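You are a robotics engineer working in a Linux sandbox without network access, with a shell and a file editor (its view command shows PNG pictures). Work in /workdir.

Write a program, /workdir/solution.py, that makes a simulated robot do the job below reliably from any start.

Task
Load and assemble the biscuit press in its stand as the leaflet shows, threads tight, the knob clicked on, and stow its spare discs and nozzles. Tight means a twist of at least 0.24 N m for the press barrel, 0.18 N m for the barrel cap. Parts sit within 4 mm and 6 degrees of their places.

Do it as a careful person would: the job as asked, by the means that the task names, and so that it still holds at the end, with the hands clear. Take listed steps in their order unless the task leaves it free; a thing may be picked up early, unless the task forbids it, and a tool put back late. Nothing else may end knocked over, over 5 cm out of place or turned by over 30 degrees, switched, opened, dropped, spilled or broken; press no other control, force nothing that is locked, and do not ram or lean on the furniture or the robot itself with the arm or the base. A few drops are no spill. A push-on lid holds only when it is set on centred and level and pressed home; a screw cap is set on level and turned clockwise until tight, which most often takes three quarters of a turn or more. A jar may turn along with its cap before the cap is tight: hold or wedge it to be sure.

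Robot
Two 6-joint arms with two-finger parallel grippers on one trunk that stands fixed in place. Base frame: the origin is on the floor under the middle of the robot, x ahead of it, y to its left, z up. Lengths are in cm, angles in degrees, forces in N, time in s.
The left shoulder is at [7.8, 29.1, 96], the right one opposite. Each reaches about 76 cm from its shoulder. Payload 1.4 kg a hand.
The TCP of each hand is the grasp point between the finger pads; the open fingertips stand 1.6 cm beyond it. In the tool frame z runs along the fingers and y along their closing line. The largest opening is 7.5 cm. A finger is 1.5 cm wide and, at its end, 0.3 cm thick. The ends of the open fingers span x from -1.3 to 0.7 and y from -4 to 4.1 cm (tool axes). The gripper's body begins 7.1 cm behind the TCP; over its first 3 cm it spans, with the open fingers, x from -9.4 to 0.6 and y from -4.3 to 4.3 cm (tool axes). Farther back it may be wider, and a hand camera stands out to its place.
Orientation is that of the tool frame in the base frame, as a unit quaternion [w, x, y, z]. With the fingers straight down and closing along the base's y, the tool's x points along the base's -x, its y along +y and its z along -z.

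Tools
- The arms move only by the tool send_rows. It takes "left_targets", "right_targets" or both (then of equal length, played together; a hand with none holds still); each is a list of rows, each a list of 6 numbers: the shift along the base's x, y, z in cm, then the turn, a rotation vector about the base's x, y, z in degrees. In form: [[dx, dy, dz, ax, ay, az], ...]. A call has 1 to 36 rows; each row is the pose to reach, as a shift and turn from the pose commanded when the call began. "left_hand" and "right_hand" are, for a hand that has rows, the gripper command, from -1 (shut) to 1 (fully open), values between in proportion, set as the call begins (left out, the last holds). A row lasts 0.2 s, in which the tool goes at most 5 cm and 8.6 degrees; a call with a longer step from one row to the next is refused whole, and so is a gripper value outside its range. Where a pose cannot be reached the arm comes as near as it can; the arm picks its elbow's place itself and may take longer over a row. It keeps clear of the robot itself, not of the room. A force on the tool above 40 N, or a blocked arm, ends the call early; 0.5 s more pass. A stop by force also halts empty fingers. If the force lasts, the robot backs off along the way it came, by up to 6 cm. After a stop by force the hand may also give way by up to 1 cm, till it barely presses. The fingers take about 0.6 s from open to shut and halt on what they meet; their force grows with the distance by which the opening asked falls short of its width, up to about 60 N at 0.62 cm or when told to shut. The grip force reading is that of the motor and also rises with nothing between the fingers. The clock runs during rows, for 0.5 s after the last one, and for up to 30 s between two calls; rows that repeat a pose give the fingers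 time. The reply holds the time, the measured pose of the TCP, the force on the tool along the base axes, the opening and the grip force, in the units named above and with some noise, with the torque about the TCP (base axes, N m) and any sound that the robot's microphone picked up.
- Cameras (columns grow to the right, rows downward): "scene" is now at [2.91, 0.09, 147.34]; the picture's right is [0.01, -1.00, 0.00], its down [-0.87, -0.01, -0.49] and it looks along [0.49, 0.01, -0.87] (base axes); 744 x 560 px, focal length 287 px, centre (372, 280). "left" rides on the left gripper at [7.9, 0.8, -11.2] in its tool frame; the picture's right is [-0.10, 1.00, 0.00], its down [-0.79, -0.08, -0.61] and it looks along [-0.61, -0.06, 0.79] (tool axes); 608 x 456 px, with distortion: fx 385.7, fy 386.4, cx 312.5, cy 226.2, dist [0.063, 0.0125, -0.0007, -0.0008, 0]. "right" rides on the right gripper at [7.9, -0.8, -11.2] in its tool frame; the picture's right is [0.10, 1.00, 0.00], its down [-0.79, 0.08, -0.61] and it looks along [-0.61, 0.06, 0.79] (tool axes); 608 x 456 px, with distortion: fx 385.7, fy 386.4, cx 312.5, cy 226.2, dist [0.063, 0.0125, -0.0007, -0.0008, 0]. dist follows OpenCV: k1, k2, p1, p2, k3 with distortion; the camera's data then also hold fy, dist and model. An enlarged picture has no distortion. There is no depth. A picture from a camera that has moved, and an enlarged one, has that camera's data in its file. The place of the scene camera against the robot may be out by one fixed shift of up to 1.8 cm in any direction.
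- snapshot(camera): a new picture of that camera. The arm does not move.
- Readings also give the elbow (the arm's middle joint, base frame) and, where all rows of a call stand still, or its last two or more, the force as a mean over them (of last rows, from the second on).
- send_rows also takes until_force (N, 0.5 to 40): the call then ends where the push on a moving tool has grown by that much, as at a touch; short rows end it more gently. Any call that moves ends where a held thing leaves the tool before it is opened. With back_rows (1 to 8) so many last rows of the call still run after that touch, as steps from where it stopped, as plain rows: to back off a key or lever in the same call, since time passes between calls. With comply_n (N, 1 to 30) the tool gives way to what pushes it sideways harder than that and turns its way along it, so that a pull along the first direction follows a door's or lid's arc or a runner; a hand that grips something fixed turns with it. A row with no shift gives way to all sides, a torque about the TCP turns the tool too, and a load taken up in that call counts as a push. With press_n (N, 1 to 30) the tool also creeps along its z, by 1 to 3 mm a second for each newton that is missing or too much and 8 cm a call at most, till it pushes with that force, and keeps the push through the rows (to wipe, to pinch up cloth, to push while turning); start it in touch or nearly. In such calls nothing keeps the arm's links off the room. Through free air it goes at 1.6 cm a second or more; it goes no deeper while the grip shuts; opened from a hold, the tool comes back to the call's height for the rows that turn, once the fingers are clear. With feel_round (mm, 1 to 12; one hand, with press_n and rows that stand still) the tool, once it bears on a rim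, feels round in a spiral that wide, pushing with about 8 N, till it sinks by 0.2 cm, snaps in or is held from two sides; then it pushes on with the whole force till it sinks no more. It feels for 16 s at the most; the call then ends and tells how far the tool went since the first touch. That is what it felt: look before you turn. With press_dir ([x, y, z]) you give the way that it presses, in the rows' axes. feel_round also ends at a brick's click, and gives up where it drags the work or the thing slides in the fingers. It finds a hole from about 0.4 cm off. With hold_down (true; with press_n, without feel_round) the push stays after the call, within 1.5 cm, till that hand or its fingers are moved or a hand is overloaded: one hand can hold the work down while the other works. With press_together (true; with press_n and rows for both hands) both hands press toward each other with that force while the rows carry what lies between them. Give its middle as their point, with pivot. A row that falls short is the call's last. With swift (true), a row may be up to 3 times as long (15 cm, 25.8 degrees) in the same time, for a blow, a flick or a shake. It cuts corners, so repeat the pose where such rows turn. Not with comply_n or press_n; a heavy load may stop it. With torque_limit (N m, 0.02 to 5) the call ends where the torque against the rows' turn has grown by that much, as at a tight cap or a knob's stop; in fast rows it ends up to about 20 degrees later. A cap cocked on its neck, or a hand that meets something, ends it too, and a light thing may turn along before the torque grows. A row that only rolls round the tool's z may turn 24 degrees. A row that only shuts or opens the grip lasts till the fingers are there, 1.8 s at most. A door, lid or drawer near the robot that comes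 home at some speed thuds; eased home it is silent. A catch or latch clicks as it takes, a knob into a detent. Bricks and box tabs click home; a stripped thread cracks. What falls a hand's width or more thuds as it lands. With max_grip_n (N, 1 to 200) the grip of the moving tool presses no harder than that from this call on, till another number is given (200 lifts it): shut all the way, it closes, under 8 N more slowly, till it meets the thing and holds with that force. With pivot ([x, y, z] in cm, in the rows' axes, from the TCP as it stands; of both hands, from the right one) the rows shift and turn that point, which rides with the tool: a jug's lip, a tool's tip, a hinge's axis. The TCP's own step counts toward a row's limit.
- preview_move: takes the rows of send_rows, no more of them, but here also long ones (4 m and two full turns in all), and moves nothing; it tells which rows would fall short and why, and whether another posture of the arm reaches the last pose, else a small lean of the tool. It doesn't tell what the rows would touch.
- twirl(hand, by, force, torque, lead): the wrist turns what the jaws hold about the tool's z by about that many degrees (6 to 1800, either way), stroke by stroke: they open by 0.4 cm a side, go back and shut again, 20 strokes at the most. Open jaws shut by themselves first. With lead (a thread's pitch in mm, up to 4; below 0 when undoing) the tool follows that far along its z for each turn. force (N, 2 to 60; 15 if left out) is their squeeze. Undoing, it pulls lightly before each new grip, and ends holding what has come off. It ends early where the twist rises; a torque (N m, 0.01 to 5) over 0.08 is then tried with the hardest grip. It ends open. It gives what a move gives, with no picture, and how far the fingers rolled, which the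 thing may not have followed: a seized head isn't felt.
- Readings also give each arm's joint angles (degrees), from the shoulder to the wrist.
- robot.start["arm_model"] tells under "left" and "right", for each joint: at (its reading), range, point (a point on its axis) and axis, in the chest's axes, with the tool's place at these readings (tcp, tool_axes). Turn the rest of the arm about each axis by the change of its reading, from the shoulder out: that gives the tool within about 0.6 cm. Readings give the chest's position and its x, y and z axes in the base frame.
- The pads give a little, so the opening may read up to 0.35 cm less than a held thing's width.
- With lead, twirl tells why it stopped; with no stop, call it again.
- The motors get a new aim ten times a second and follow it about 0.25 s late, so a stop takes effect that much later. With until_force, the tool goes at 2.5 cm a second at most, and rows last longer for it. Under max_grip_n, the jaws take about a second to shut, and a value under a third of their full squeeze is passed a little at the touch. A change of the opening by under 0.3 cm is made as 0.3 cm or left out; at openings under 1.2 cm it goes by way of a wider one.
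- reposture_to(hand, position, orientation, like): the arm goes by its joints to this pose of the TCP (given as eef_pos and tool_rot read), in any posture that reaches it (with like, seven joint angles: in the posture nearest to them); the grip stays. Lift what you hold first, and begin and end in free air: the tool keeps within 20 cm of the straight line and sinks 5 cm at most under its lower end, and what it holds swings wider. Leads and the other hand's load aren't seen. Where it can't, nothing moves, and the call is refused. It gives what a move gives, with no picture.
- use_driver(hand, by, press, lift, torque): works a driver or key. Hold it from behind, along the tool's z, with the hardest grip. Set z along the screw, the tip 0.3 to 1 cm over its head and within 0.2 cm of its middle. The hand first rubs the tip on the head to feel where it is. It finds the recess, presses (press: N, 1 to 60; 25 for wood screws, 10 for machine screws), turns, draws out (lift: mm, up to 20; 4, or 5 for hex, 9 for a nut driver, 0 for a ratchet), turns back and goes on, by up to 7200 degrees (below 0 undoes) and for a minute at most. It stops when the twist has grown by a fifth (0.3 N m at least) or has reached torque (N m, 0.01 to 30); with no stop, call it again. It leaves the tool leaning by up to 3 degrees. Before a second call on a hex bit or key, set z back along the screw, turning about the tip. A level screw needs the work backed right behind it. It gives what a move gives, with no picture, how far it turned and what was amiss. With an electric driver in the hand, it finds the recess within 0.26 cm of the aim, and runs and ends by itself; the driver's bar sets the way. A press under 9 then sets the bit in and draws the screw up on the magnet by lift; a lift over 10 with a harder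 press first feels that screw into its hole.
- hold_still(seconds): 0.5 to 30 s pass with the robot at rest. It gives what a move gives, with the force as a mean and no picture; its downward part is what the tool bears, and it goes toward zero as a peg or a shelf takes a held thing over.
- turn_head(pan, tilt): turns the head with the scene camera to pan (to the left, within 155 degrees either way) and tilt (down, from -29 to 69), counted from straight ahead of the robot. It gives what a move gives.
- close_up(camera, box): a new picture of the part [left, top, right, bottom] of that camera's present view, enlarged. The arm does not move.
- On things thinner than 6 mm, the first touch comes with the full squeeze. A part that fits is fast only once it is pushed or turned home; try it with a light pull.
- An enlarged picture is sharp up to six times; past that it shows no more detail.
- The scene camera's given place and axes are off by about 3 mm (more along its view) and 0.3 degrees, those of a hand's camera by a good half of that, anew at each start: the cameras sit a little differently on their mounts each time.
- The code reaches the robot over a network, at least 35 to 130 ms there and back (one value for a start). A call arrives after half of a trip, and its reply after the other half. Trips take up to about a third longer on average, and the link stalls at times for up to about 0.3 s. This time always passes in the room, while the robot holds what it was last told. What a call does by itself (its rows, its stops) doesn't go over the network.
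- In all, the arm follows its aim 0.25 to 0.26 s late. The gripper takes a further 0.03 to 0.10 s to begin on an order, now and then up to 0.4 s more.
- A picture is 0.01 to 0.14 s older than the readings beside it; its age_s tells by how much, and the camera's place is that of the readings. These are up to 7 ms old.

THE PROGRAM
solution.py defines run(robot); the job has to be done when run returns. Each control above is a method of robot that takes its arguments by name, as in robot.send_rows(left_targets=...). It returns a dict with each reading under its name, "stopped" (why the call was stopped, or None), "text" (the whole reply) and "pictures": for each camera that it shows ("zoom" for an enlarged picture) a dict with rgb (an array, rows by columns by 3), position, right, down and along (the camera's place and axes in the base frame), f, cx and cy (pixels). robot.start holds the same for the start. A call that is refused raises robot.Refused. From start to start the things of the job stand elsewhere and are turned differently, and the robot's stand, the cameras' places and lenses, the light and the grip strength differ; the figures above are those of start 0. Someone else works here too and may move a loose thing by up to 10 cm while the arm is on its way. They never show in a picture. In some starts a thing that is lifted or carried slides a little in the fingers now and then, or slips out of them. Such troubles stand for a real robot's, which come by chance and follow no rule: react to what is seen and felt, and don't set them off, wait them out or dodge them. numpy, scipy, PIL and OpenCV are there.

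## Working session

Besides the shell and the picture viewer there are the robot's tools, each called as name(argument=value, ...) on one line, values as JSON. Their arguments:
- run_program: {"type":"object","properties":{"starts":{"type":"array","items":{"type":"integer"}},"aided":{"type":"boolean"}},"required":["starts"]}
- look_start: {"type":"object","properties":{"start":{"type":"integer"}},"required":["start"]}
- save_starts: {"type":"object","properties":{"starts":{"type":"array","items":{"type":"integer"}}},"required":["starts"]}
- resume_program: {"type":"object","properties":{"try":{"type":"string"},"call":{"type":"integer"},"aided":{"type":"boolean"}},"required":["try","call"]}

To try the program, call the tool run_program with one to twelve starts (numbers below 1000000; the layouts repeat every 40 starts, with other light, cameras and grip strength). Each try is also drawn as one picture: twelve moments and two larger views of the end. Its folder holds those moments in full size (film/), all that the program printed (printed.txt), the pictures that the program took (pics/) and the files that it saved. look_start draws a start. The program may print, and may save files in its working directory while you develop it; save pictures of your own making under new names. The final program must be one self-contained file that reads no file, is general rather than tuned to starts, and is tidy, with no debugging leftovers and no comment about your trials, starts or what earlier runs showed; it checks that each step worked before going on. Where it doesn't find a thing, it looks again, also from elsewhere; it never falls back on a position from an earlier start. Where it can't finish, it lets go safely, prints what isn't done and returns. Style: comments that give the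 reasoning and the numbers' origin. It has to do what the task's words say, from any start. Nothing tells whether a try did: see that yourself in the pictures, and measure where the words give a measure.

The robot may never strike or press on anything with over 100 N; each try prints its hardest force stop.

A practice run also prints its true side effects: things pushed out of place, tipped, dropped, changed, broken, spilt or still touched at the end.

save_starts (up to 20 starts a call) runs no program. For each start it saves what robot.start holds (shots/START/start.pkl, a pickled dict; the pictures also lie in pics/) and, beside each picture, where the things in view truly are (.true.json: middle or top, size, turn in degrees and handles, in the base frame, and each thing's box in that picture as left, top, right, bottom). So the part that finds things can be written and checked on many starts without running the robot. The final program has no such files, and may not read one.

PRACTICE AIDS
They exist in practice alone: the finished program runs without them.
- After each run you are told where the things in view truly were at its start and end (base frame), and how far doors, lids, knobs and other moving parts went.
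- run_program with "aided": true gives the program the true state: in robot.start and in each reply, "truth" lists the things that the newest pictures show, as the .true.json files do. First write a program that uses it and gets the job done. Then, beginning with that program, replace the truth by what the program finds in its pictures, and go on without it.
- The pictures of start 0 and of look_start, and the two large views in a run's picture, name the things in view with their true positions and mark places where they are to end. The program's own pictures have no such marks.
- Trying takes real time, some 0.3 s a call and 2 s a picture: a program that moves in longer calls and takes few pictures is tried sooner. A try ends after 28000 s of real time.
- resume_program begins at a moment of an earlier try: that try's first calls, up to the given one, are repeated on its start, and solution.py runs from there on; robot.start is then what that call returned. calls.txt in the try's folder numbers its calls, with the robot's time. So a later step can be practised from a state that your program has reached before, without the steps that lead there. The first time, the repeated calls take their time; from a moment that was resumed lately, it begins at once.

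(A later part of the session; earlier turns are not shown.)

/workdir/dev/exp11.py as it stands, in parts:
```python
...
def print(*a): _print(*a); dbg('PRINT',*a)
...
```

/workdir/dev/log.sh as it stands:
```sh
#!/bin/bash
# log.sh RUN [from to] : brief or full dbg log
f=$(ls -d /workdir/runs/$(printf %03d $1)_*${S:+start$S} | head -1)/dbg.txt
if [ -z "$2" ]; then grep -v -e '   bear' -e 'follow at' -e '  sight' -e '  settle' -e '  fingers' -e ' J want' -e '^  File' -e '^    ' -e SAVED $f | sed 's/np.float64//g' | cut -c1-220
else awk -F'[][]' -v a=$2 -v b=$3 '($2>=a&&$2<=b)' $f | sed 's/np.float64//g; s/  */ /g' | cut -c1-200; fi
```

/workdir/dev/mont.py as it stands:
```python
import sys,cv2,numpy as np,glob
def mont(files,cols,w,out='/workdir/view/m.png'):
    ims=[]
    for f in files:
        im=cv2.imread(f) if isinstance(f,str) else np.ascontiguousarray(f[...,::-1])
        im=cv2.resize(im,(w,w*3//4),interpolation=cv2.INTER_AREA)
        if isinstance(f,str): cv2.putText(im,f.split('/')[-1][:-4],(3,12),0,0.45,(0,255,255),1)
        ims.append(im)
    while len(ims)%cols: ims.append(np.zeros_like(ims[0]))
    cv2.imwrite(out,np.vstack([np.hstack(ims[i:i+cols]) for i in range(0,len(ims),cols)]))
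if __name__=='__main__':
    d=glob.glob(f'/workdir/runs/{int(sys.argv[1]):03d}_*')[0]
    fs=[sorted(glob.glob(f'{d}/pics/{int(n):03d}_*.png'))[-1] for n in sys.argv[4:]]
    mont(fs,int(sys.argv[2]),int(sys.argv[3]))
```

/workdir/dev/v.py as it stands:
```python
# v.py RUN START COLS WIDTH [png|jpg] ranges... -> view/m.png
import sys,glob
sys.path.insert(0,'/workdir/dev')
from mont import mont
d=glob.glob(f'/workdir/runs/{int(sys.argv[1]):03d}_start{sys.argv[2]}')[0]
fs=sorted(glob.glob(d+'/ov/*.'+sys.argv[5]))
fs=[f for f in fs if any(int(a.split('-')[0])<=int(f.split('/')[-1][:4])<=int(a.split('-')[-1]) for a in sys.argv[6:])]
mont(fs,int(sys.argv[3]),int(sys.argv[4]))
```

```bash
cd /workdir; for s in 38 17 22; do echo "== $s"; S=$s dev/log.sh 50 | cut -c1-200 | head -70; done
```

```text
== 38
[19] {'stand': [54.1, -6.1, 75.5], 'drying block': [45.6, -30.4, 75.0], 'saucer': [38.9, 2.2, 74.2], 'ring': [38.0, -7.7, 74.4], 'cap': [37.5, 27.2, 74.4], 'barrel': [50.1, 12.7, 76.1], 'dough': [38.9
[21] find_missing [] 0.0s
[36] take ('right', (1.8), 'tilt', (23.0)) 0.4s
[50] lower 0.05337618270903022 0.0s
[51] gauge ring 0.00 sc 0.55 load [-5.86  0.08  2.25] d ring[53.3, -1.0, 76.0]y40t0
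[54] seated? ring (array([0.05, 0.05, 0.03]), (0.7)) 
[54] DONE ring t=104 d ring[53.3, -1.0, 76.0]y40t0
[56] find_missing [] 0.0s
[68] take ('right', (1.2), 'tilt', (23.0)) 0.3s
[80] lower -0.15593232883853148 0.0s
[81] gauge red disc 0.00 sc 0.46 load [-5.76 -0.24  4.09] n disc[53.0, -1.2, 77.3]y-169t1 n disc[47.4, -34.8, 76.4]y-98t93 n disc[43.0, -34.1, 76.4]y-98t93
[85] seated? red disc (array([0.01, 0.02, 0.1 ]), (0.5)) [0.35]
[85] DONE red disc t=155 n disc[53.2, -1.1, 75.8]y-169t0 n disc[47.4, -34.8, 76.4]y-98t93 n disc[43.0, -34.1, 76.4]y-98t93
[87] find_missing [] 0.0s
[108] lower 0.36839070950560426 0.0s
[127] take ('right', (1.7), 'tilt', (23.0)) 3.6s
[143] gauge barrel 0.05 sc 0.59 load [-6.01  0.01  4.91] d ring[53.3, -1.0, 76.0]y40t0 barrel[53.2, -0.9, 83.1]y-162t2 el cap[37.6, 26.3, 73.7]y137t0
[155] lower 0.9201392759858606 0.0s
[157] gauge barrel 0.08 sc 0.47 load [-5.85  0.05  3.9 ] d ring[53.3, -1.0, 76.0]y40t0 barrel[53.2, -1.0, 82.1]y-162t2 el cap[37.6, 26.3, 73.7]y137t0
[168] lower 0.9823902404214522 0.0s
[172] gauge barrel 0.53 sc 0.67 load [-5.84 -0.05  4.31] d ring[53.2, -1.1, 76.5]y40t0 barrel[53.3, -1.0, 82.1]y-162t0 el cap[37.6, 26.3, 73.7]y137t0
[176] lower 0.18340825667353045 0.0s
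[180] seated? barrel (array([-0.15, -0.02, -0.12]), (2.1)) 
[180] turning_range ('right', (30.000000000198483), 100.0) 0.0s
[192] stroke (100.0, (0.03)) 0.0s
[205] stroke (100.0, (0.024999999999999994)) 0.0s
[216] stroke (100.0, (-0.020000000000000004)) 0.0s
[224] stroke (100.0, (0.010000000000000009)) 0.0s
[235] stroke (100.0, (0.009999999999999995)) 0.0s
[241] stroke (100.0, (-0.020000000000000004)) 0.0s
[247] stroke (100.0, (-0.010000000000000009)) 0.0s
[257] stroke (100.0, (-0.024999999999999994)) 0.0s
[267] stroke (100.0, (0.010000000000000009)) 0.0s
[280] stroke (100.0, (-0.035)) 0.0s
[288] TEXT send_rows stopped in row 22 (right hand): the torque grew by the amount asked; the commanded pose is now the measured one ["right joints allow a turn about the tool's z of: [60.0, -170.0]",
[290] stroke (100.0, (0.31000000000000005)) 0.0s
[302] stroke (12.5, (0.5700000000000001)) 0.0s
[307] seated? barrel (array([ 0.13,  0.64, -0.58]), (1.9)) 
[309] seated? barrel (array([ 0.03,  0.1 , -0.4 ]), (1.4)) 
[311] seated? barrel (array([-0.04,  0.01, -0.19]), (0.2)) 
[311] DONE barrel t=620 barrel[53.2, -1.1, 81.0]y-178t0 el cap[37.6, 26.3, 73.7]y137t0
[313] find_missing [] 0.0s
[325] take ('right', (2.4), 'tilt', (30.0)) 0.6s
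[353] lower -0.1407769569096331 0.1s
[357] seated? dough None 
[359] seated? dough None 
[361] seated? dough (array([0., 0., 0.]), (0.0)) 
[361] DONE dough t=712 h roll[53.9, -0.9, 87.3]y-24t38
[363] find_missing [] 0.0s
[376] take ('left', (3.1), 'tilt', (38.0)) 0.5s
[398] lower 0.13137241071402173 0.1s
[402] seated? plunger (array([ 0.27,  0.08, -0.02]), (1.8)) 
[402] DONE plunger t=792 lunger[53.9, -1.4, 85.4]y16t3 r knob[59.3, 26.6, 74.4]y-168t0
[404] find_missing [] 0.0s
[421] take ('left', (5.2), 'tilt', (38.0)) 0.5s
[444] lower -0.44202970819641507 0.1s
[448] seated? cap None 
[450] seated? cap None 
[452] seated? cap None 
[452] PRINT At the cap: the cap is not seen in its place.
[459] look_round {'stand': [54, -6, 76], 'drying': [46, -31, 75], 'saucer': [39, 3, 74], 'cap': None, 'knob': [59, 27, 75], 'blue d': [43, -34, 77], 'yellow': [47, -34, 77], 'first ': [36, -16, 76], '
[462] seated? cap None 
[464] seated? cap None 
[466] seated? plunger (array([-0.34, -0.13,  0.03]), (1.4)) 
[515] find_missing ['cap'] 12.9s
[515] PRINT At the cap: the cap is nowhere to be seen.
[522] look_round {'stand': [54, -6, 76], 'drying': [45, -31, 75], 'saucer': [39, 3, 74], 'cap': None, 'knob': [59, 27, 75], 'blue d': [43, -34, 77], 'yellow': [47, -34, 77], 'first ': [36, -16, 76], '
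[527] seated? cap None 
[528] seated? plunger None 
[530] seated? plunger None 
== 17
[19] {'stand': [45.9, 4.2, 76.1], 'drying block': [39.3, -19.4, 75.6], 'saucer': [31.1, 11.0, 74.8], 'ring': [32.3, 21.5, 75.0], 'cap': [32.2, 31.0, 75.0], 'barrel': [50.1, 29.7, 76.3], 'dough': [31.1
[21] find_missing [] 0.0s
[34] take ('left', (0.2), 'tilt', (0.0)) 0.3s
[44] lower 0.08007389371962859 0.0s
[45] gauge ring 0.00 sc 0.63 load [-5.87 -0.09  2.32] d ring[46.3, 10.5, 76.0]y-86t1
[48] seated? ring (array([-0.09,  0.05,  0.13]), (1.1)) 
[48] DONE ring t=93 d ring[46.3, 10.5, 76.0]y-86t0
[50] find_missing [] 0.0s
[63] take ('right', (1.2), 'tilt', (23.0)) 0.4s
[74] lower -0.2812643532365655 0.0s
[75] gauge red disc 0.00 sc 0.66 load [-5.84 -0.22  4.07] n disc[46.2, 10.5, 77.2]y-46t0 n disc[40.2, -22.9, 76.4]y-122t93 n disc[36.5, -20.6, 76.4]y-122t93
[79] seated? red disc (array([0.  , 0.08, 0.07]), (0.7)) [0.41]
[79] DONE red disc t=143 n disc[46.4, 10.5, 75.8]y-46t0 n disc[40.2, -22.9, 76.4]y-122t93 n disc[36.5, -20.6, 76.4]y-122t93
[81] find_missing [] 0.0s
[108] lower 0.30943640718371057 0.0s
[130] lower 0.045997830857686495 0.0s
[150] take ('left', (0.0), 'tilt', (0.0)) 7.7s
[157] gauge barrel 0.07 sc 0.65 load [-5.83 -0.11  5.02] d ring[46.3, 10.5, 76.0]y-86t0 barrel[46.5, 10.5, 82.9]y84t2 el cap[33.0, 31.3, 73.7]y120t0
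[164] lower 1.0556351052741348 0.1s
[167] gauge barrel 0.61 sc 0.60 load [-5.85 -0.03  4.15] d ring[46.4, 10.5, 76.5]y-86t0 barrel[46.4, 10.5, 82.0]y84t0 el cap[33.0, 31.3, 73.7]y120t0
[170] lower 0.19216303279276303 0.0s
[173] seated? barrel (array([-0.19, -0.05, -0.07]), (1.1)) 
[173] turning_range ('left', (7.500000000870506), 180.0) 0.1s
[183] stroke (180.0, (0.03)) 0.0s
[192] stroke (180.0, (-0.035)) 0.0s
[199] stroke (180.0, (0.01999999999999999)) 0.0s
[206] stroke (180.0, (0.009999999999999995)) 0.0s
[214] stroke (180.0, (0.0)) 0.0s
[222] stroke (180.0, (0.04000000000000001)) 0.0s
[230] TEXT send_rows stopped in row 7 (left hand): the torque grew by the amount asked; the commanded pose is now the measured one ["left joints allow a turn about the tool's z of: [200.0, -40.0]", 's
[232] stroke ((29.727841844835325), (0.89)) 0.0s
[236] seated? barrel (array([-0.19, -0.13, -0.06]), (1.5)) 
[236] DONE barrel t=472 barrel[46.4, 10.4, 81.0]y66t0 el cap[33.0, 31.3, 73.7]y120t0
[238] find_missing [] 0.0s
[247] take ('left', (0.1), 'tilt', (0.0)) 0.5s
[248] TEXT send_rows stopped in row 12 (left hand): the held thing left the tool; the commanded pose is now the measured one ["left joints allow a turn about the tool's z of: [100.0, -140.0]", 'stoppe
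[249] PRINT At the dough: the left arm was stopped: stopped in row 12 (left hand): the held thing left the tool; the commanded pose is now the measured one.
[256] look_round {'stand': [46, 4, 76], 'drying': [39, -19, 76], 'saucer': [31, 11, 75], 'cap': [32, 31, 75], 'dough': None, 'plunge': [47, 40, 79], 'knob': [43, 20, 76], 'blue d': [35, -21, 78], 'yel
[259] seated? dough None 
[261] seated? dough None 
[262] seated? barrel (array([-0.18, -0.17, -0.05]), (1.7)) 
[311] find_missing ['dough'] 13.4s
[311] PRINT At the dough: the dough is nowhere to be seen.
[319] look_round {'stand': [46, 4, 76], 'drying': [39, -19, 76], 'saucer': [31, 11, 75], 'cap': [32, 31, 75], 'dough': None, 'plunge': [47, 40, 79], 'knob': [43, 20, 76], 'blue d': [35, -21, 78], 'yel
[322] seated? dough None 
[324] seated? dough None 
[325] seated? barrel (array([-0.04,  0.04, -0.2 ]), (0.2)) 
[375] find_missing ['dough'] 14.5s
[375] PRINT At the dough: the dough is nowhere to be seen.
[382] look_round {'stand': [46, 4, 76], 'drying': [39, -19, 76], 'saucer': [31, 11, 75], 'cap': [32, 31, 75], 'dough': None, 'plunge': [47, 40, 79], 'knob': [43, 20, 76], 'blue d': [35, -21, 78], 'yel
[385] seated? dough None 
[387] seated? dough None 
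[388] seated? barrel (array([-0.03,  0.04, -0.19]), (0.3)) 
[438] find_missing ['dough'] 13.0s
[438] PRINT At the dough: the dough is nowhere to be seen.
[445] look_round {'stand': [46, 4, 76], 'drying': [39, -19, 76], 'saucer': [31, 11, 75], 'cap': [32, 31, 75], 'dough': None, 'plunge': [47, 40, 79], 'knob': [43, 20, 76], 'blue d': [35, -21, 78], 'yel
[448] seated? dough None 
[450] seated? dough None 
[451] seated? barrel (array([-0.03,  0.04, -0.2 ]), (0.2)) 
[501] find_missing ['dough'] 13.3s
[501] PRINT At the dough: the dough is nowhere to be seen.
[508] look_round {'stand': [46, 4, 76], 'drying': [39, -19, 76], 'saucer': [31, 11, 75], 'cap': [32, 31, 75], 'dough': None, 'plunge': [47, 40, 79], 'knob': [43, 20, 76], 'blue d': [35, -21, 78], 'yel
[511] seated? dough None 
[513] seated? dough None 
[514] seated? barrel (array([-0.04,  0.04, -0.17]), (0.2)) 
[564] find_missing ['dough'] 12.8s
[564] PRINT At the dough: the dough is nowhere to be seen.
[567] PRINT Not done: dough, plunger, cap, knob, blue disc, yellow disc, first nozzle, second nozzle.
[567] TIMES {'reposture_to': [22.0, 11.0], 'send_rows': [377.0, 740.0], 'turn_head': [1.0, 1.0], 'snapshot': [143.0, 123.0], 'close_up': [24.0, 16.0]} cpu 119 wall 1018
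== 22
[19] {'stand': [48.9, -6.7, 75.3], 'drying block': [51.3, -27.2, 74.7], 'saucer': [35.6, 9.3, 73.9], 'ring': [67.0, 22.6, 74.2], 'cap': [34.5, 20.6, 74.1], 'barrel': [49.7, 11.4, 75.4], 'dough': [35.6
[21] find_missing [] 0.0s
[37] take ('left', (3.1), 'tilt', (30.0)) 0.4s
[50] lower 0.0002021439894122068 0.0s
[51] gauge ring 0.00 sc 0.62 load [-5.75  0.08  2.27] d ring[47.8, -1.6, 76.0]y43t1
[54] seated? ring (array([0.04, 0.05, 0.07]), (0.8)) 
[54] DONE ring t=105 d ring[47.8, -1.6, 76.0]y43t0
[56] find_missing [] 0.0s
[71] take ('right', (0.0), 'tilt', (0.0)) 0.3s
[79] lower -0.08684134146697886 0.0s
[80] gauge red disc 0.00 sc 0.60 load [-5.73  0.08  4.01] n disc[47.7, -1.6, 77.1]y-7t1 n disc[52.6, -31.8, 76.4]y-100t93 n disc[48.3, -31.0, 76.4]y-100t93
[90] seated? red disc (array([-0.08, -0.06,  0.04]), (0.3)) [0.24]
[90] DONE red disc t=164 n disc[47.6, -1.7, 75.8]y-8t0 n disc[52.6, -31.8, 76.4]y-100t93 n disc[48.3, -31.0, 76.4]y-100t93
[92] find_missing [] 0.0s
[114] lower 0.3525161811598707 0.0s
[141] lower 0.16764456574018993 0.1s
[154] TEXT send_rows stopped in row 10 (right hand): the held thing left the tool; the commanded pose is now the measured one ["right joints allow a turn about the tool's z of: [50.0, -190.0]", 'stopp
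[155] PRINT At the barrel: the right arm was stopped: stopped in row 10 (right hand): the held thing left the tool; the commanded pose is now the measured one.
[162] look_round {'stand': [49, -7, 75], 'drying': [51, -27, 75], 'saucer': [36, 9, 74], 'cap': [34, 21, 74], 'barrel': [32, -10, 78], 'dough': [36, 9, 76], 'plunge': [45, 26, 78], 'knob': [34, 32, 75
[164] find_missing [] 0.0s
[174] take ('right', (0.2), 'tilt', (8.0)) 0.5s
[185] gauge barrel 0.04 sc 0.38 load [-5.62 -0.11  4.82] d ring[47.7, -1.7, 76.0]y43t0 barrel[47.7, -1.9, 82.9]y-54t1 el cap[34.5, 19.8, 73.7]y52t0
[197] lower 0.9285779550871922 0.0s
[200] gauge barrel 0.56 sc 0.35 load [-5.88  0.16  4.27] d ring[47.8, -1.6, 76.6]y43t0 barrel[47.9, -1.6, 82.2]y-54t0 el cap[34.5, 19.8, 73.7]y52t0
[204] lower 0.15070874787036814 0.0s
[207] seated? barrel (array([ 0.04,  0.08, -0.02]), (0.2)) 
[207] turning_range ('right', (15.000000000427692), 140.0) 0.1s
[223] stroke (140.0, (-0.020000000000000004)) 0.0s
[234] stroke (140.0, (0.019999999999999997)) 0.0s
[241] stroke (140.0, (0.0)) 0.0s
[253] stroke (140.0, (0.039999999999999994)) 0.0s
[264] stroke (140.0, (-0.020000000000000004)) 0.0s
[274] stroke (140.0, (0.009999999999999995)) 0.0s
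[280] stroke (140.0, (0.04999999999999999)) 0.0s
[286] TEXT send_rows stopped in row 23 (right hand): the torque grew by the amount asked; the commanded pose is now the measured one ["right joints allow a turn about the tool's z of: [70.0, -160.0]",
[288] stroke ((120.22692830982209), (0.595)) 0.0s
[293] seated? barrel (array([-0.14,  0.01, -0.11]), (1.3)) 
[293] DONE barrel t=590 barrel[47.7, -1.6, 81.0]y-68t0 el cap[34.5, 19.8, 73.7]y52t0
[295] find_missing [] 0.0s
[310] take ('left', (0.8), 'tilt', (15.0)) 0.5s
[328] lower -0.5356426344165897 0.1s
[331] seated? dough (array([0., 0., 0.]), (0.0)) 
[331] DONE dough t=658 h roll[47.6, -1.8, 78.5]y-94t0
[333] find_missing [] 0.0s
[349] take ('left', (1.3), 'tilt', (23.0)) 0.4s
[350] TEXT send_rows stopped in row 7 (left hand): the held thing left the tool; the commanded pose is now the measured one ["left joints allow a turn about the tool's z of: [140.0, -100.0]", 'stopped
[351] PRINT At the plunger: the left arm was stopped: stopped in row 7 (left hand): the held thing left the tool; the commanded pose is now the measured one.
[358] look_round {'stand': [49, -7, 75], 'drying': [51, -27, 75], 'saucer': [35, 9, 74], 'cap': [34, 21, 74], 'plunge': [54, 24, 74], 'knob': [34, 32, 75], 'blue d': [48, -30, 77], 'yellow': [53, -31,
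[360] find_missing [] 0.0s
[360] PRINT At the plunger: no hand can take the plunger where it lies.
[366] look_round {'stand': [49, -7, 75], 'drying': [51, -27, 75], 'saucer': [35, 9, 74], 'cap': [34, 21, 74], 'plunge': [54, 24, 74], 'knob': [34, 32, 75], 'blue d': [48, -30, 77], 'yellow': [53, -31,
[368] find_missing [] 0.0s
[368] PRINT At the plunger: no hand can take the plunger where it lies.
[374] look_round {'stand': [49, -7, 75], 'drying': [51, -27, 75], 'saucer': [35, 9, 74], 'cap': [34, 21, 74], 'plunge': [54, 24, 74], 'knob': [34, 32, 75], 'blue d': [48, -30, 77], 'yellow': [53, -31,
[376] find_missing [] 0.0s
[376] PRINT At the plunger: no hand can take the plunger where it lies.
[382] look_round {'stand': [49, -7, 75], 'drying': [51, -27, 75], 'saucer': [35, 9, 74], 'cap': [34, 21, 74], 'plunge': [54, 24, 74], 'knob': [34, 32, 75], 'blue d': [48, -30, 77], 'yellow': [53, -31,
[384] find_missing [] 0.0s
[384] PRINT At the plunger: no hand can take the plunger where it lies.
[390] look_round {'stand': [49, -7, 75], 'drying': [51, -27, 75], 'saucer': [35, 9, 74], 'cap': [34, 21, 74], 'plunge': [54, 24, 74], 'knob': [34, 32, 75], 'blue d': [48, -30, 77], 'yellow': [53, -31,
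[392] find_missing [] 0.0s
[392] PRINT At the plunger: no hand can take the plunger where it lies.
[394] PRINT Not done: plunger, cap, knob, blue disc, yellow disc, first nozzle, second nozzle.
[394] TIMES {'reposture_to': [27.0, 17.0], 'send_rows': [287.0, 485.0], 'turn_head': [1.0, 1.0], 'snapshot': [51.0, 49.0], 'close_up': [28.0, 18.0]} cpu 60 wall 631
```

View /workdir/runs/050_start38/film.png

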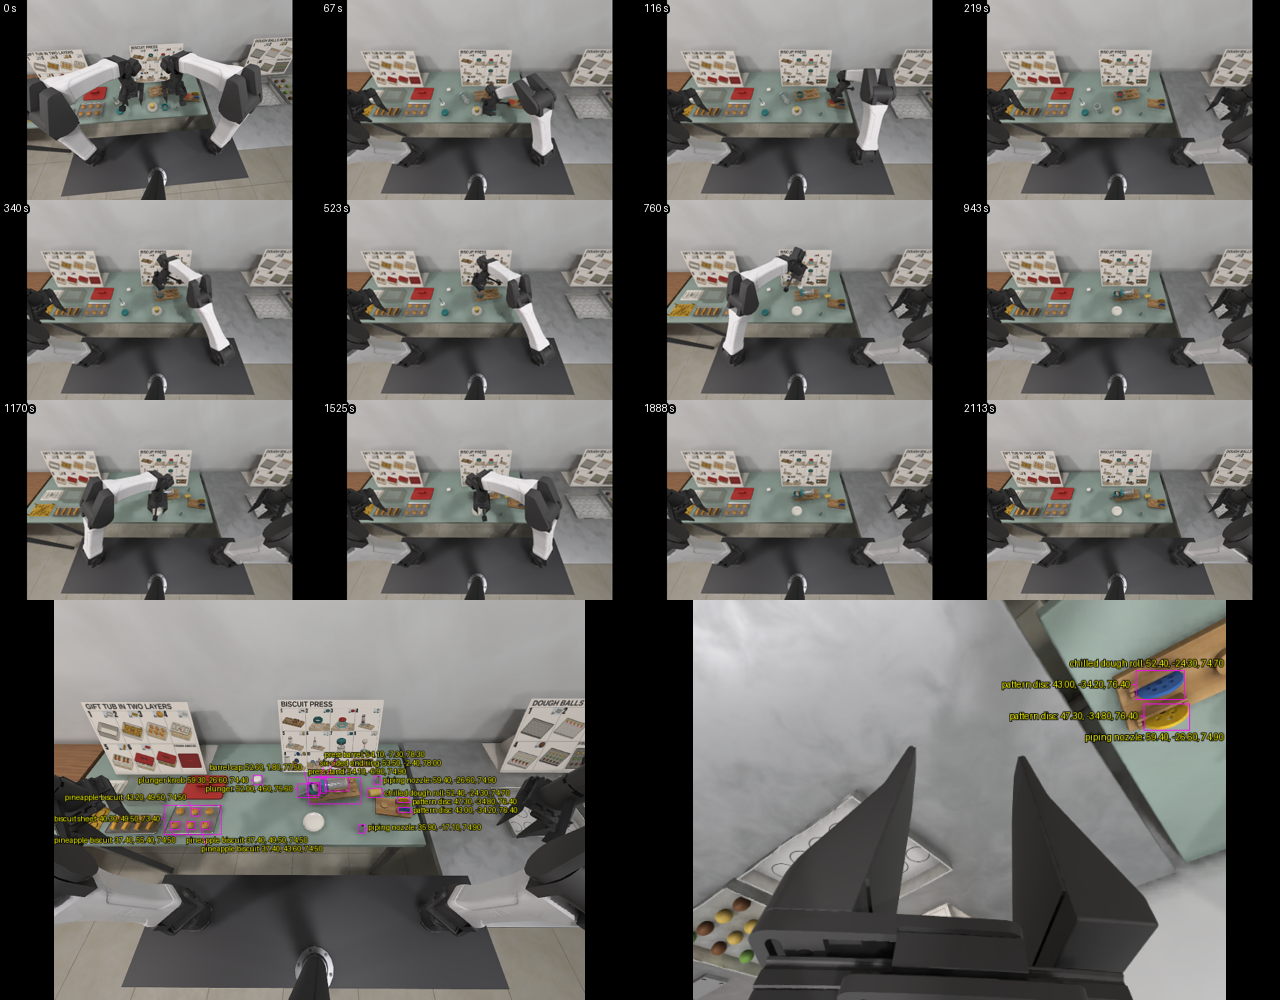

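```bash
cd /workdir; S=38 dev/log.sh 50 313 362; ls runs/050_start38/ov | grep -E '^03[1-6].*jpg'
```

```text
[313] find_missing [] 0.0s
[314] fingers 5.5 -> 5.65 0.1
[316] sight dough True sc 0.78 0.78/0.78 col 0.96 seen 23 cam [ 0.06 0.03 0.04 -0.19 0.29 -0. ] body [-0.12 0.2 0. 0.18 -0.27 0.13]
[318] sight dough True sc 0.77 0.77/0.76 col 0.96 seen 23 cam [ 0.01 -0.01 0.03 -0.22 -0.04 0. ] body [-0.07 0.08 0. 0.16 0.03 2.13]
[319] settle 1 calls, miss [0.07 0.07 0.21] [ 0.02 -0.13 -0.32]
[321] sight dough True sc 0.77 0.77/0.76 col 0.97 seen 25 cam [ 0.01 0.01 0.04 -0.17 -0.05 0. ] body [-0.07 0.02 -0. 0.18 0.04 1.14]
[323] settle 2 calls, miss [-0.02 -0.02 -0.06] [ 0.16 0.14 -0.06]
[324] fingers 0 -> 2.79 6.4
[325] take ('right', (2.4), 'tilt', (30.0)) 0.6s
[327] sight stand True sc 0.75 0.75/0.75 col 0.92 seen 93 cam [-0.08 -0.07 -0.22 0.02 -0.04 0.1 ] body [ 0.03 0.01 0. 0. 0. -0.2 ]
[327] sight barrel True sc 0.40 0.40/0.40 col 0.64 seen 42 cam [ 0.06 0.06 0.08 -0.1 0.17 0.01] body [-0.01 -0.01 -0. 0.24 -0.36 0. ]
[327] sight_load dough True sc 0.36 0.36/0.34 col 0.84 seen 18 cam [-0. 0. 0. 0. 0. 0.] body [ 0.17 -0.22 -0.02 0.18 0.04 -0. ]
[335] settle 7 calls, miss [-0.11 -0.05 -0.22] [-0.33 0.24 0.02]
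[336] sight stand False sc 0.00 0.00/0.00 col 0.60 seen 0 cam [0. 0. 0. 0. 0. 0.] body [0. 0. 0. 0. 0. 0.]
[336] sight barrel True sc 0.54 0.54/0.54 col 0.60 seen 32 cam [ 0.12 0.16 0.02 0.21 -0.06 -0. ] body [-0.01 -0.02 -0. -0.03 -0.06 -0. ]
[336] sight_load dough True sc 0.33 0.33/0.28 col 0.85 seen 18 cam [-0. -0. 0. 0. -0. -0.] body [ 0.06 0.05 -0.05 -0.34 0.14 -0.01]
[338] settle 2 calls, miss [-0.04 -0.04 -0.27] [ 0.03 0.07 -0.04]
[339] sight stand False sc 0.00 0.00/0.00 col 0.66 seen 0 cam [0. 0. 0. 0. 0. 0.] body [0. 0. 0. 0. 0. 0.]
[339] sight barrel True sc 0.56 0.56/0.55 col 0.60 seen 32 cam [-0.01 0.01 -0.07 0.05 -0.09 0. ] body [-0. -0.01 0.01 -0.03 0.11 0. ]
[339] sight_load dough True sc 0.31 0.31/0.28 col 0.86 seen 17 cam [-0. -0. -0. -0. -0. -0.] body [ 0.02 0.02 0.01 0.39 -0.1 -0. ]
[339] settle 0 calls, miss [-0.04 -0.08 -0.23] [-0.42 0.26 -0.03]
[340] follow at [53.23 -0.4 87.66] miss [-0.12 -0.01 -0.34 -0.24 0.16 0.04] F [-1.4 -0.4 -0.7]
[341] follow at [53.18 -0.35 87.26] miss [-0.06 -0.06 -0.19 -0.13 0.1 -0.04] F [-1.4 -1.3 -1.5]
[342] follow at [53.03 -0.41 86.77] miss [ 0.07 -0.02 0.15 0.14 -0.01 -0.03] F [-1. 0.5 -0.7]
[343] follow at [53.17 -0.39 86.51] miss [-0.06 -0.02 -0.02 -0.1 0.17 0.12] F [-1.8 -1. -0.5]
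[344] follow at [53.27 -0.33 86.12] miss [-0.14 -0.07 0.07 -0.21 0.4 0.02] F [ 0. -0.3 -0.2]
[345] follow at [53.33 -0.42 85.95] miss [-0.2 0.01 -0.19 -0.08 0.28 0.03] F [-1.2 -0.9 -1.2]
[346] follow at [53.28 -0.33 85.95] miss [-0.14 -0.08 -0.36 -0.19 0.36 0. ] F [-0.8 -0.7 -0.2]
[347] follow at [53.25 -0.35 85.51] miss [-0.11 -0.06 -0.17 -0.19 0.36 0.01] F [1.6 0.9 0.6]
[348] follow at [53.35 -0.33 85.41] miss [-0.21 -0.07 -0.4 -0.34 0.55 0.2 ] F [0.4 0.2 0.4]
[349] follow at [53.81 -0.09 85.22] miss [-0.6 -0.28 -0.53 -0.8 1.66 -0.14] F [1.7 1.3 0.9]
[350] follow at [53.84 -0.11 85.17] miss [-0.64 -0.25 -0.43 -0.96 1.35 0.48] F [2.4 1.3 0.8]
[351] follow at [53.68 -0.15 84.99] miss [-0.49 -0.23 -0.55 -0.62 1.19 0.03] F [-0.9 -0.7 0.4]
[352] follow at [53.55 -0.23 84.81] miss [-0.38 -0.16 -0.28 -0.47 0.93 0.03] F [-0.4 1. 0.5]
[353] follow at [53.11 -0.46 84.48] miss [-0.01 0.03 0.04 -0.01 0.04 -0.02] F [ 1. 0.8 -0.3]
[353] lower -0.1407769569096331 0.1s
[354] fingers 4.3 -> 4.35 0.1
[357] sight stand True sc 0.72 0.72/0.72 col 0.92 seen 95 cam [-0.08 -0.06 -0.08 -0.09 -0.15 0.03] body [ 0.03 0.03 0. 0. 0. -0.12]
[357] seated? dough None 
[359] sight stand True sc 0.74 0.74/0.75 col 0.94 seen 130 cam [ 0.07 -0. 0.02 -0.01 -0.2 0.03] body [-0.04 0. -0. 0. 0. -0.02]
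[359] seated? dough None 
[361] sight stand True sc 0.73 0.73/0.73 col 0.90 seen 126 cam [ 0.14 0.06 -0.19 -0.22 0.15 -0.09] body [-0.04 -0. 0. 0. -0. 0.22]
[361] seated? dough (array([0., 0., 0.]), (0.0)) 
[361] DONE dough t=712 h roll[53.9, -0.9, 87.3]y-24t38
[361] SAVED dough
0311_r.jpg
0316_r.jpg
0318_r.jpg
0321_r.jpg
0327_r.jpg
0336_r.jpg
0339_r.jpg
0357_r.jpg
0359_r.jpg
0361_r.jpg
0367_l.jpg
0369_l.jpg
```

```bash
cd /workdir; python3 dev/v.py 50 38 3 620 jpg 321-361
```

```text
(no output)
```

View /workdir/view/m.png

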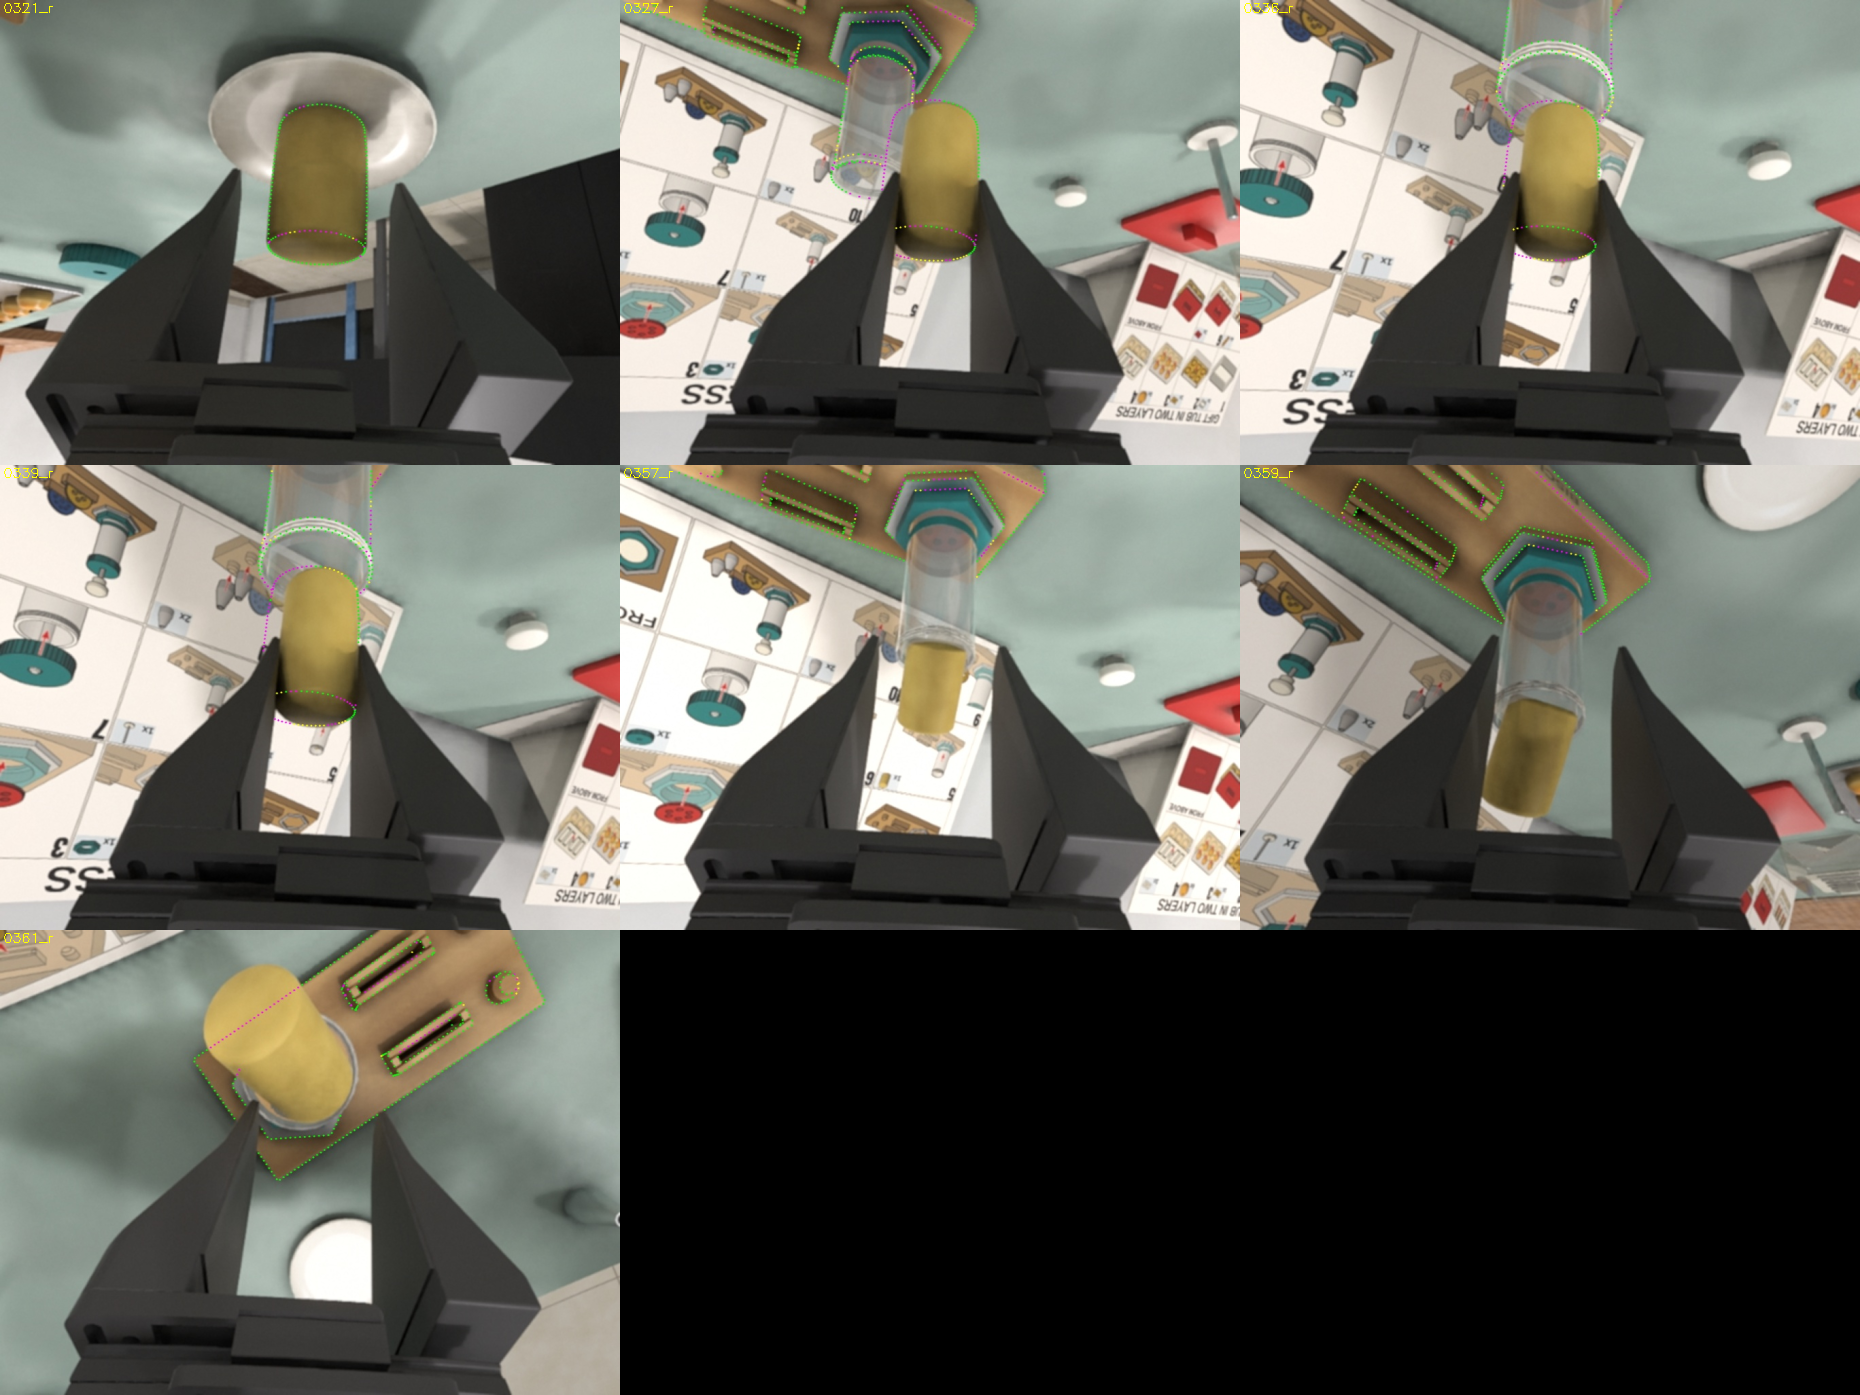

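```bash
cd /workdir; for d in runs/049_* runs/050_*; do echo $d $(grep -B12 -m1 'sight_load dough' $d/dbg.txt | grep 'fingers 0' | cut -d'>' -f2) $(grep 'sight_load dough' $d/dbg.txt | sed 's/.* sc \([0-9.]*\).*body/\1/' | cut -c1-26 | tr -s ' ' | head -3); done; python3 -c "
from PIL import Image
a=[Image.open(f'/workdir/runs/050_start{s}/end.png').convert('RGB').resize((640,480)) for s in (17,22)]
import glob
f=sorted(glob.glob('/workdir/runs/050_start17/pics/*'));print(len(f),[x.split('/')[-1] for x in f if x.endswith('png')][-150:-120])
"; S=31 dev/log.sh 50 | grep -A8 -B8 PRINT | head -40
```

```text
runs/049_start19 2.9 3.9 0.33 [-0.05 0.04 -0.09 0 0.49 [-0.08 0.11 0.02 0
runs/049_start2 2.86 5.1 0.24 [-0.21 -0.04 -0.09 -0 0.31 [ 0.14 0.04 -0.13 -0
runs/049_start3 3.01 2.9 0.41 [-0.19 -0.18 -0.24 -0 0.43 [ 0.11 -0. 0.05 0 0.44 [ 0.11 -0.06 -0.05 0
runs/049_start38 3.04 2.6 0.58 [-0.06 0.01 -0.45 -1 0.55 [-0.03 0.09 -0.15 0
runs/049_start4 3.06 2.3 0.32 [-0.02 0.42 -0.32 2 0.32 [ 0.07 -0.23 0.14 -1
runs/049_start8 2.83 5.4 0.40 [ 0.26 -0.02 -0.02 -0 0.27 [-0.01 0.02 -0.03 0
runs/050_start0 2.77 7.1 0.25 [-0.03 0.36 -0.44 2 0.35 [ 0.05 -0.19 0.09 -1
runs/050_start17
runs/050_start19 2.9 4.4 0.43 [ 0.05 -0.11 0.05 0 0.53 [ 0.04 -0.01 0.01 0
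runs/050_start22 3.0 3.1 0.39 [ 0.06 -0.08 -0.15 -0 0.39 [ 0.08 -0.05 -0. -0
runs/050_start31 2.92 4.5 0.39 [-0.16 0.2 -0.06 0 0.34 [-0.03 -0.01 -0.01 -0
runs/050_start38 2.79 6.4 0.36 [ 0.17 -0.22 -0.02 0 0.33 [ 0.06 0.05 -0.05 -0 0.31 [ 0.02 0.02 0.01 0
344 ['088_right.png', '094_right.png', '099_right.png', '106_left.png', '110_left.png', '123_left.png', '139_left.png', '141_left.png', '146_left.png', '152_left.png', '164_left.png', '171_left.png', '183_left.png', '187_left.png', '188_left.png', '199_left.png', '206_left.png', '209_left.png', '213_left.png', '221_left.png', '231_left.png', '239_left.png', '247_left.png', '256_left.png', '265_left.png', '276_left.png', '281_left.png', '284_left.png', '294_zoom.png', '295_zoom.png']
[396] DONE cap t=803 el cap[39.2, 4.2, 85.8]y174t0
[398] find_missing [] 0.0s
[409] take ('left', (0.2), 'tilt', (8.0)) 0.4s
[426] lower -0.09339467525657597 0.0s
[427] gauge knob 0.04 sc 0.61 load [-5.72  0.08 16.3 ] el cap[39.2, 4.2, 85.8]y174t0 r knob[39.5, 4.2, 90.7]y70t1
[430] seated? knob (array([0.45, 0.26, 0.19]), (0.9)) 
[432] seated? knob None 
[434] seated? knob (array([0.66, 0.11, 0.09]), (1.5)) 
[434] PRINT At the knob: the knob is not seen in its place.
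[441] look_round {'stand': [40, -1, 75], 'drying': [42, -22, 75], 'saucer': [26, 0, 74], 'knob': None, 'blue d': [40, -26, 77], 'yellow': [44, -25, 77], 'first ': [19, -9, 75], 'second': [29, -27, 75]} 6.1s
[444] seated? knob (array([0.27, 0.13, 0.37]), (1.0)) 
[446] seated? knob (array([0.66, 0.1 , 0.07]), (1.2)) 
[448] find_missing [] 0.0s
[458] take ('left', (0.4), 'tilt', (15.0)) 0.4s
[476] lower -0.05254339728976731 0.0s
[477] gauge knob -0.04 sc 0.61 load [-6.15  0.68 17.14] el cap[39.2, 4.2, 85.8]y174t0 r knob[39.0, 4.4, 91.5]y88t41
[496] lower -0.05486024339469964 0.1s
--
[650] seated? first nozzle (array([0.03, 0.12, 0.17]), (1.3)) 
[650] DONE first nozzle t=1221 nozzle[43.9, -9.2, 77.1]y20t0 nozzle[30.0, -28.4, 74.9]y-162t0
[652] find_missing [] 0.0s
[662] take ('right', (0.8), 'tilt', (8.0)) 0.5s
[674] lower 0.017629739354703133 0.0s
[675] gauge second nozzle 0.00 sc 0.43 load [ 8.38 -2.27  2.25] nozzle[43.9, -9.2, 77.1]y20t0 nozzle[39.2, -10.1, 77.1]y128t0
[678] seated? second nozzle (array([0.06, 0.08, 0.24]), (0.9)) 
[678] DONE second nozzle t=1266 nozzle[43.9, -9.2, 77.1]y20t0 nozzle[39.2, -10.1, 77.1]y128t0
[683] PRINT The press is assembled.
[683] TIMES {'reposture_to': [26.0, 11.0], 'send_rows': [535.0, 976.0], 'turn_head': [1.0, 1.0], 'snapshot': [113.0, 94.0], 'close_up': [8.0, 5.0]} cpu 54 wall 1150
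```

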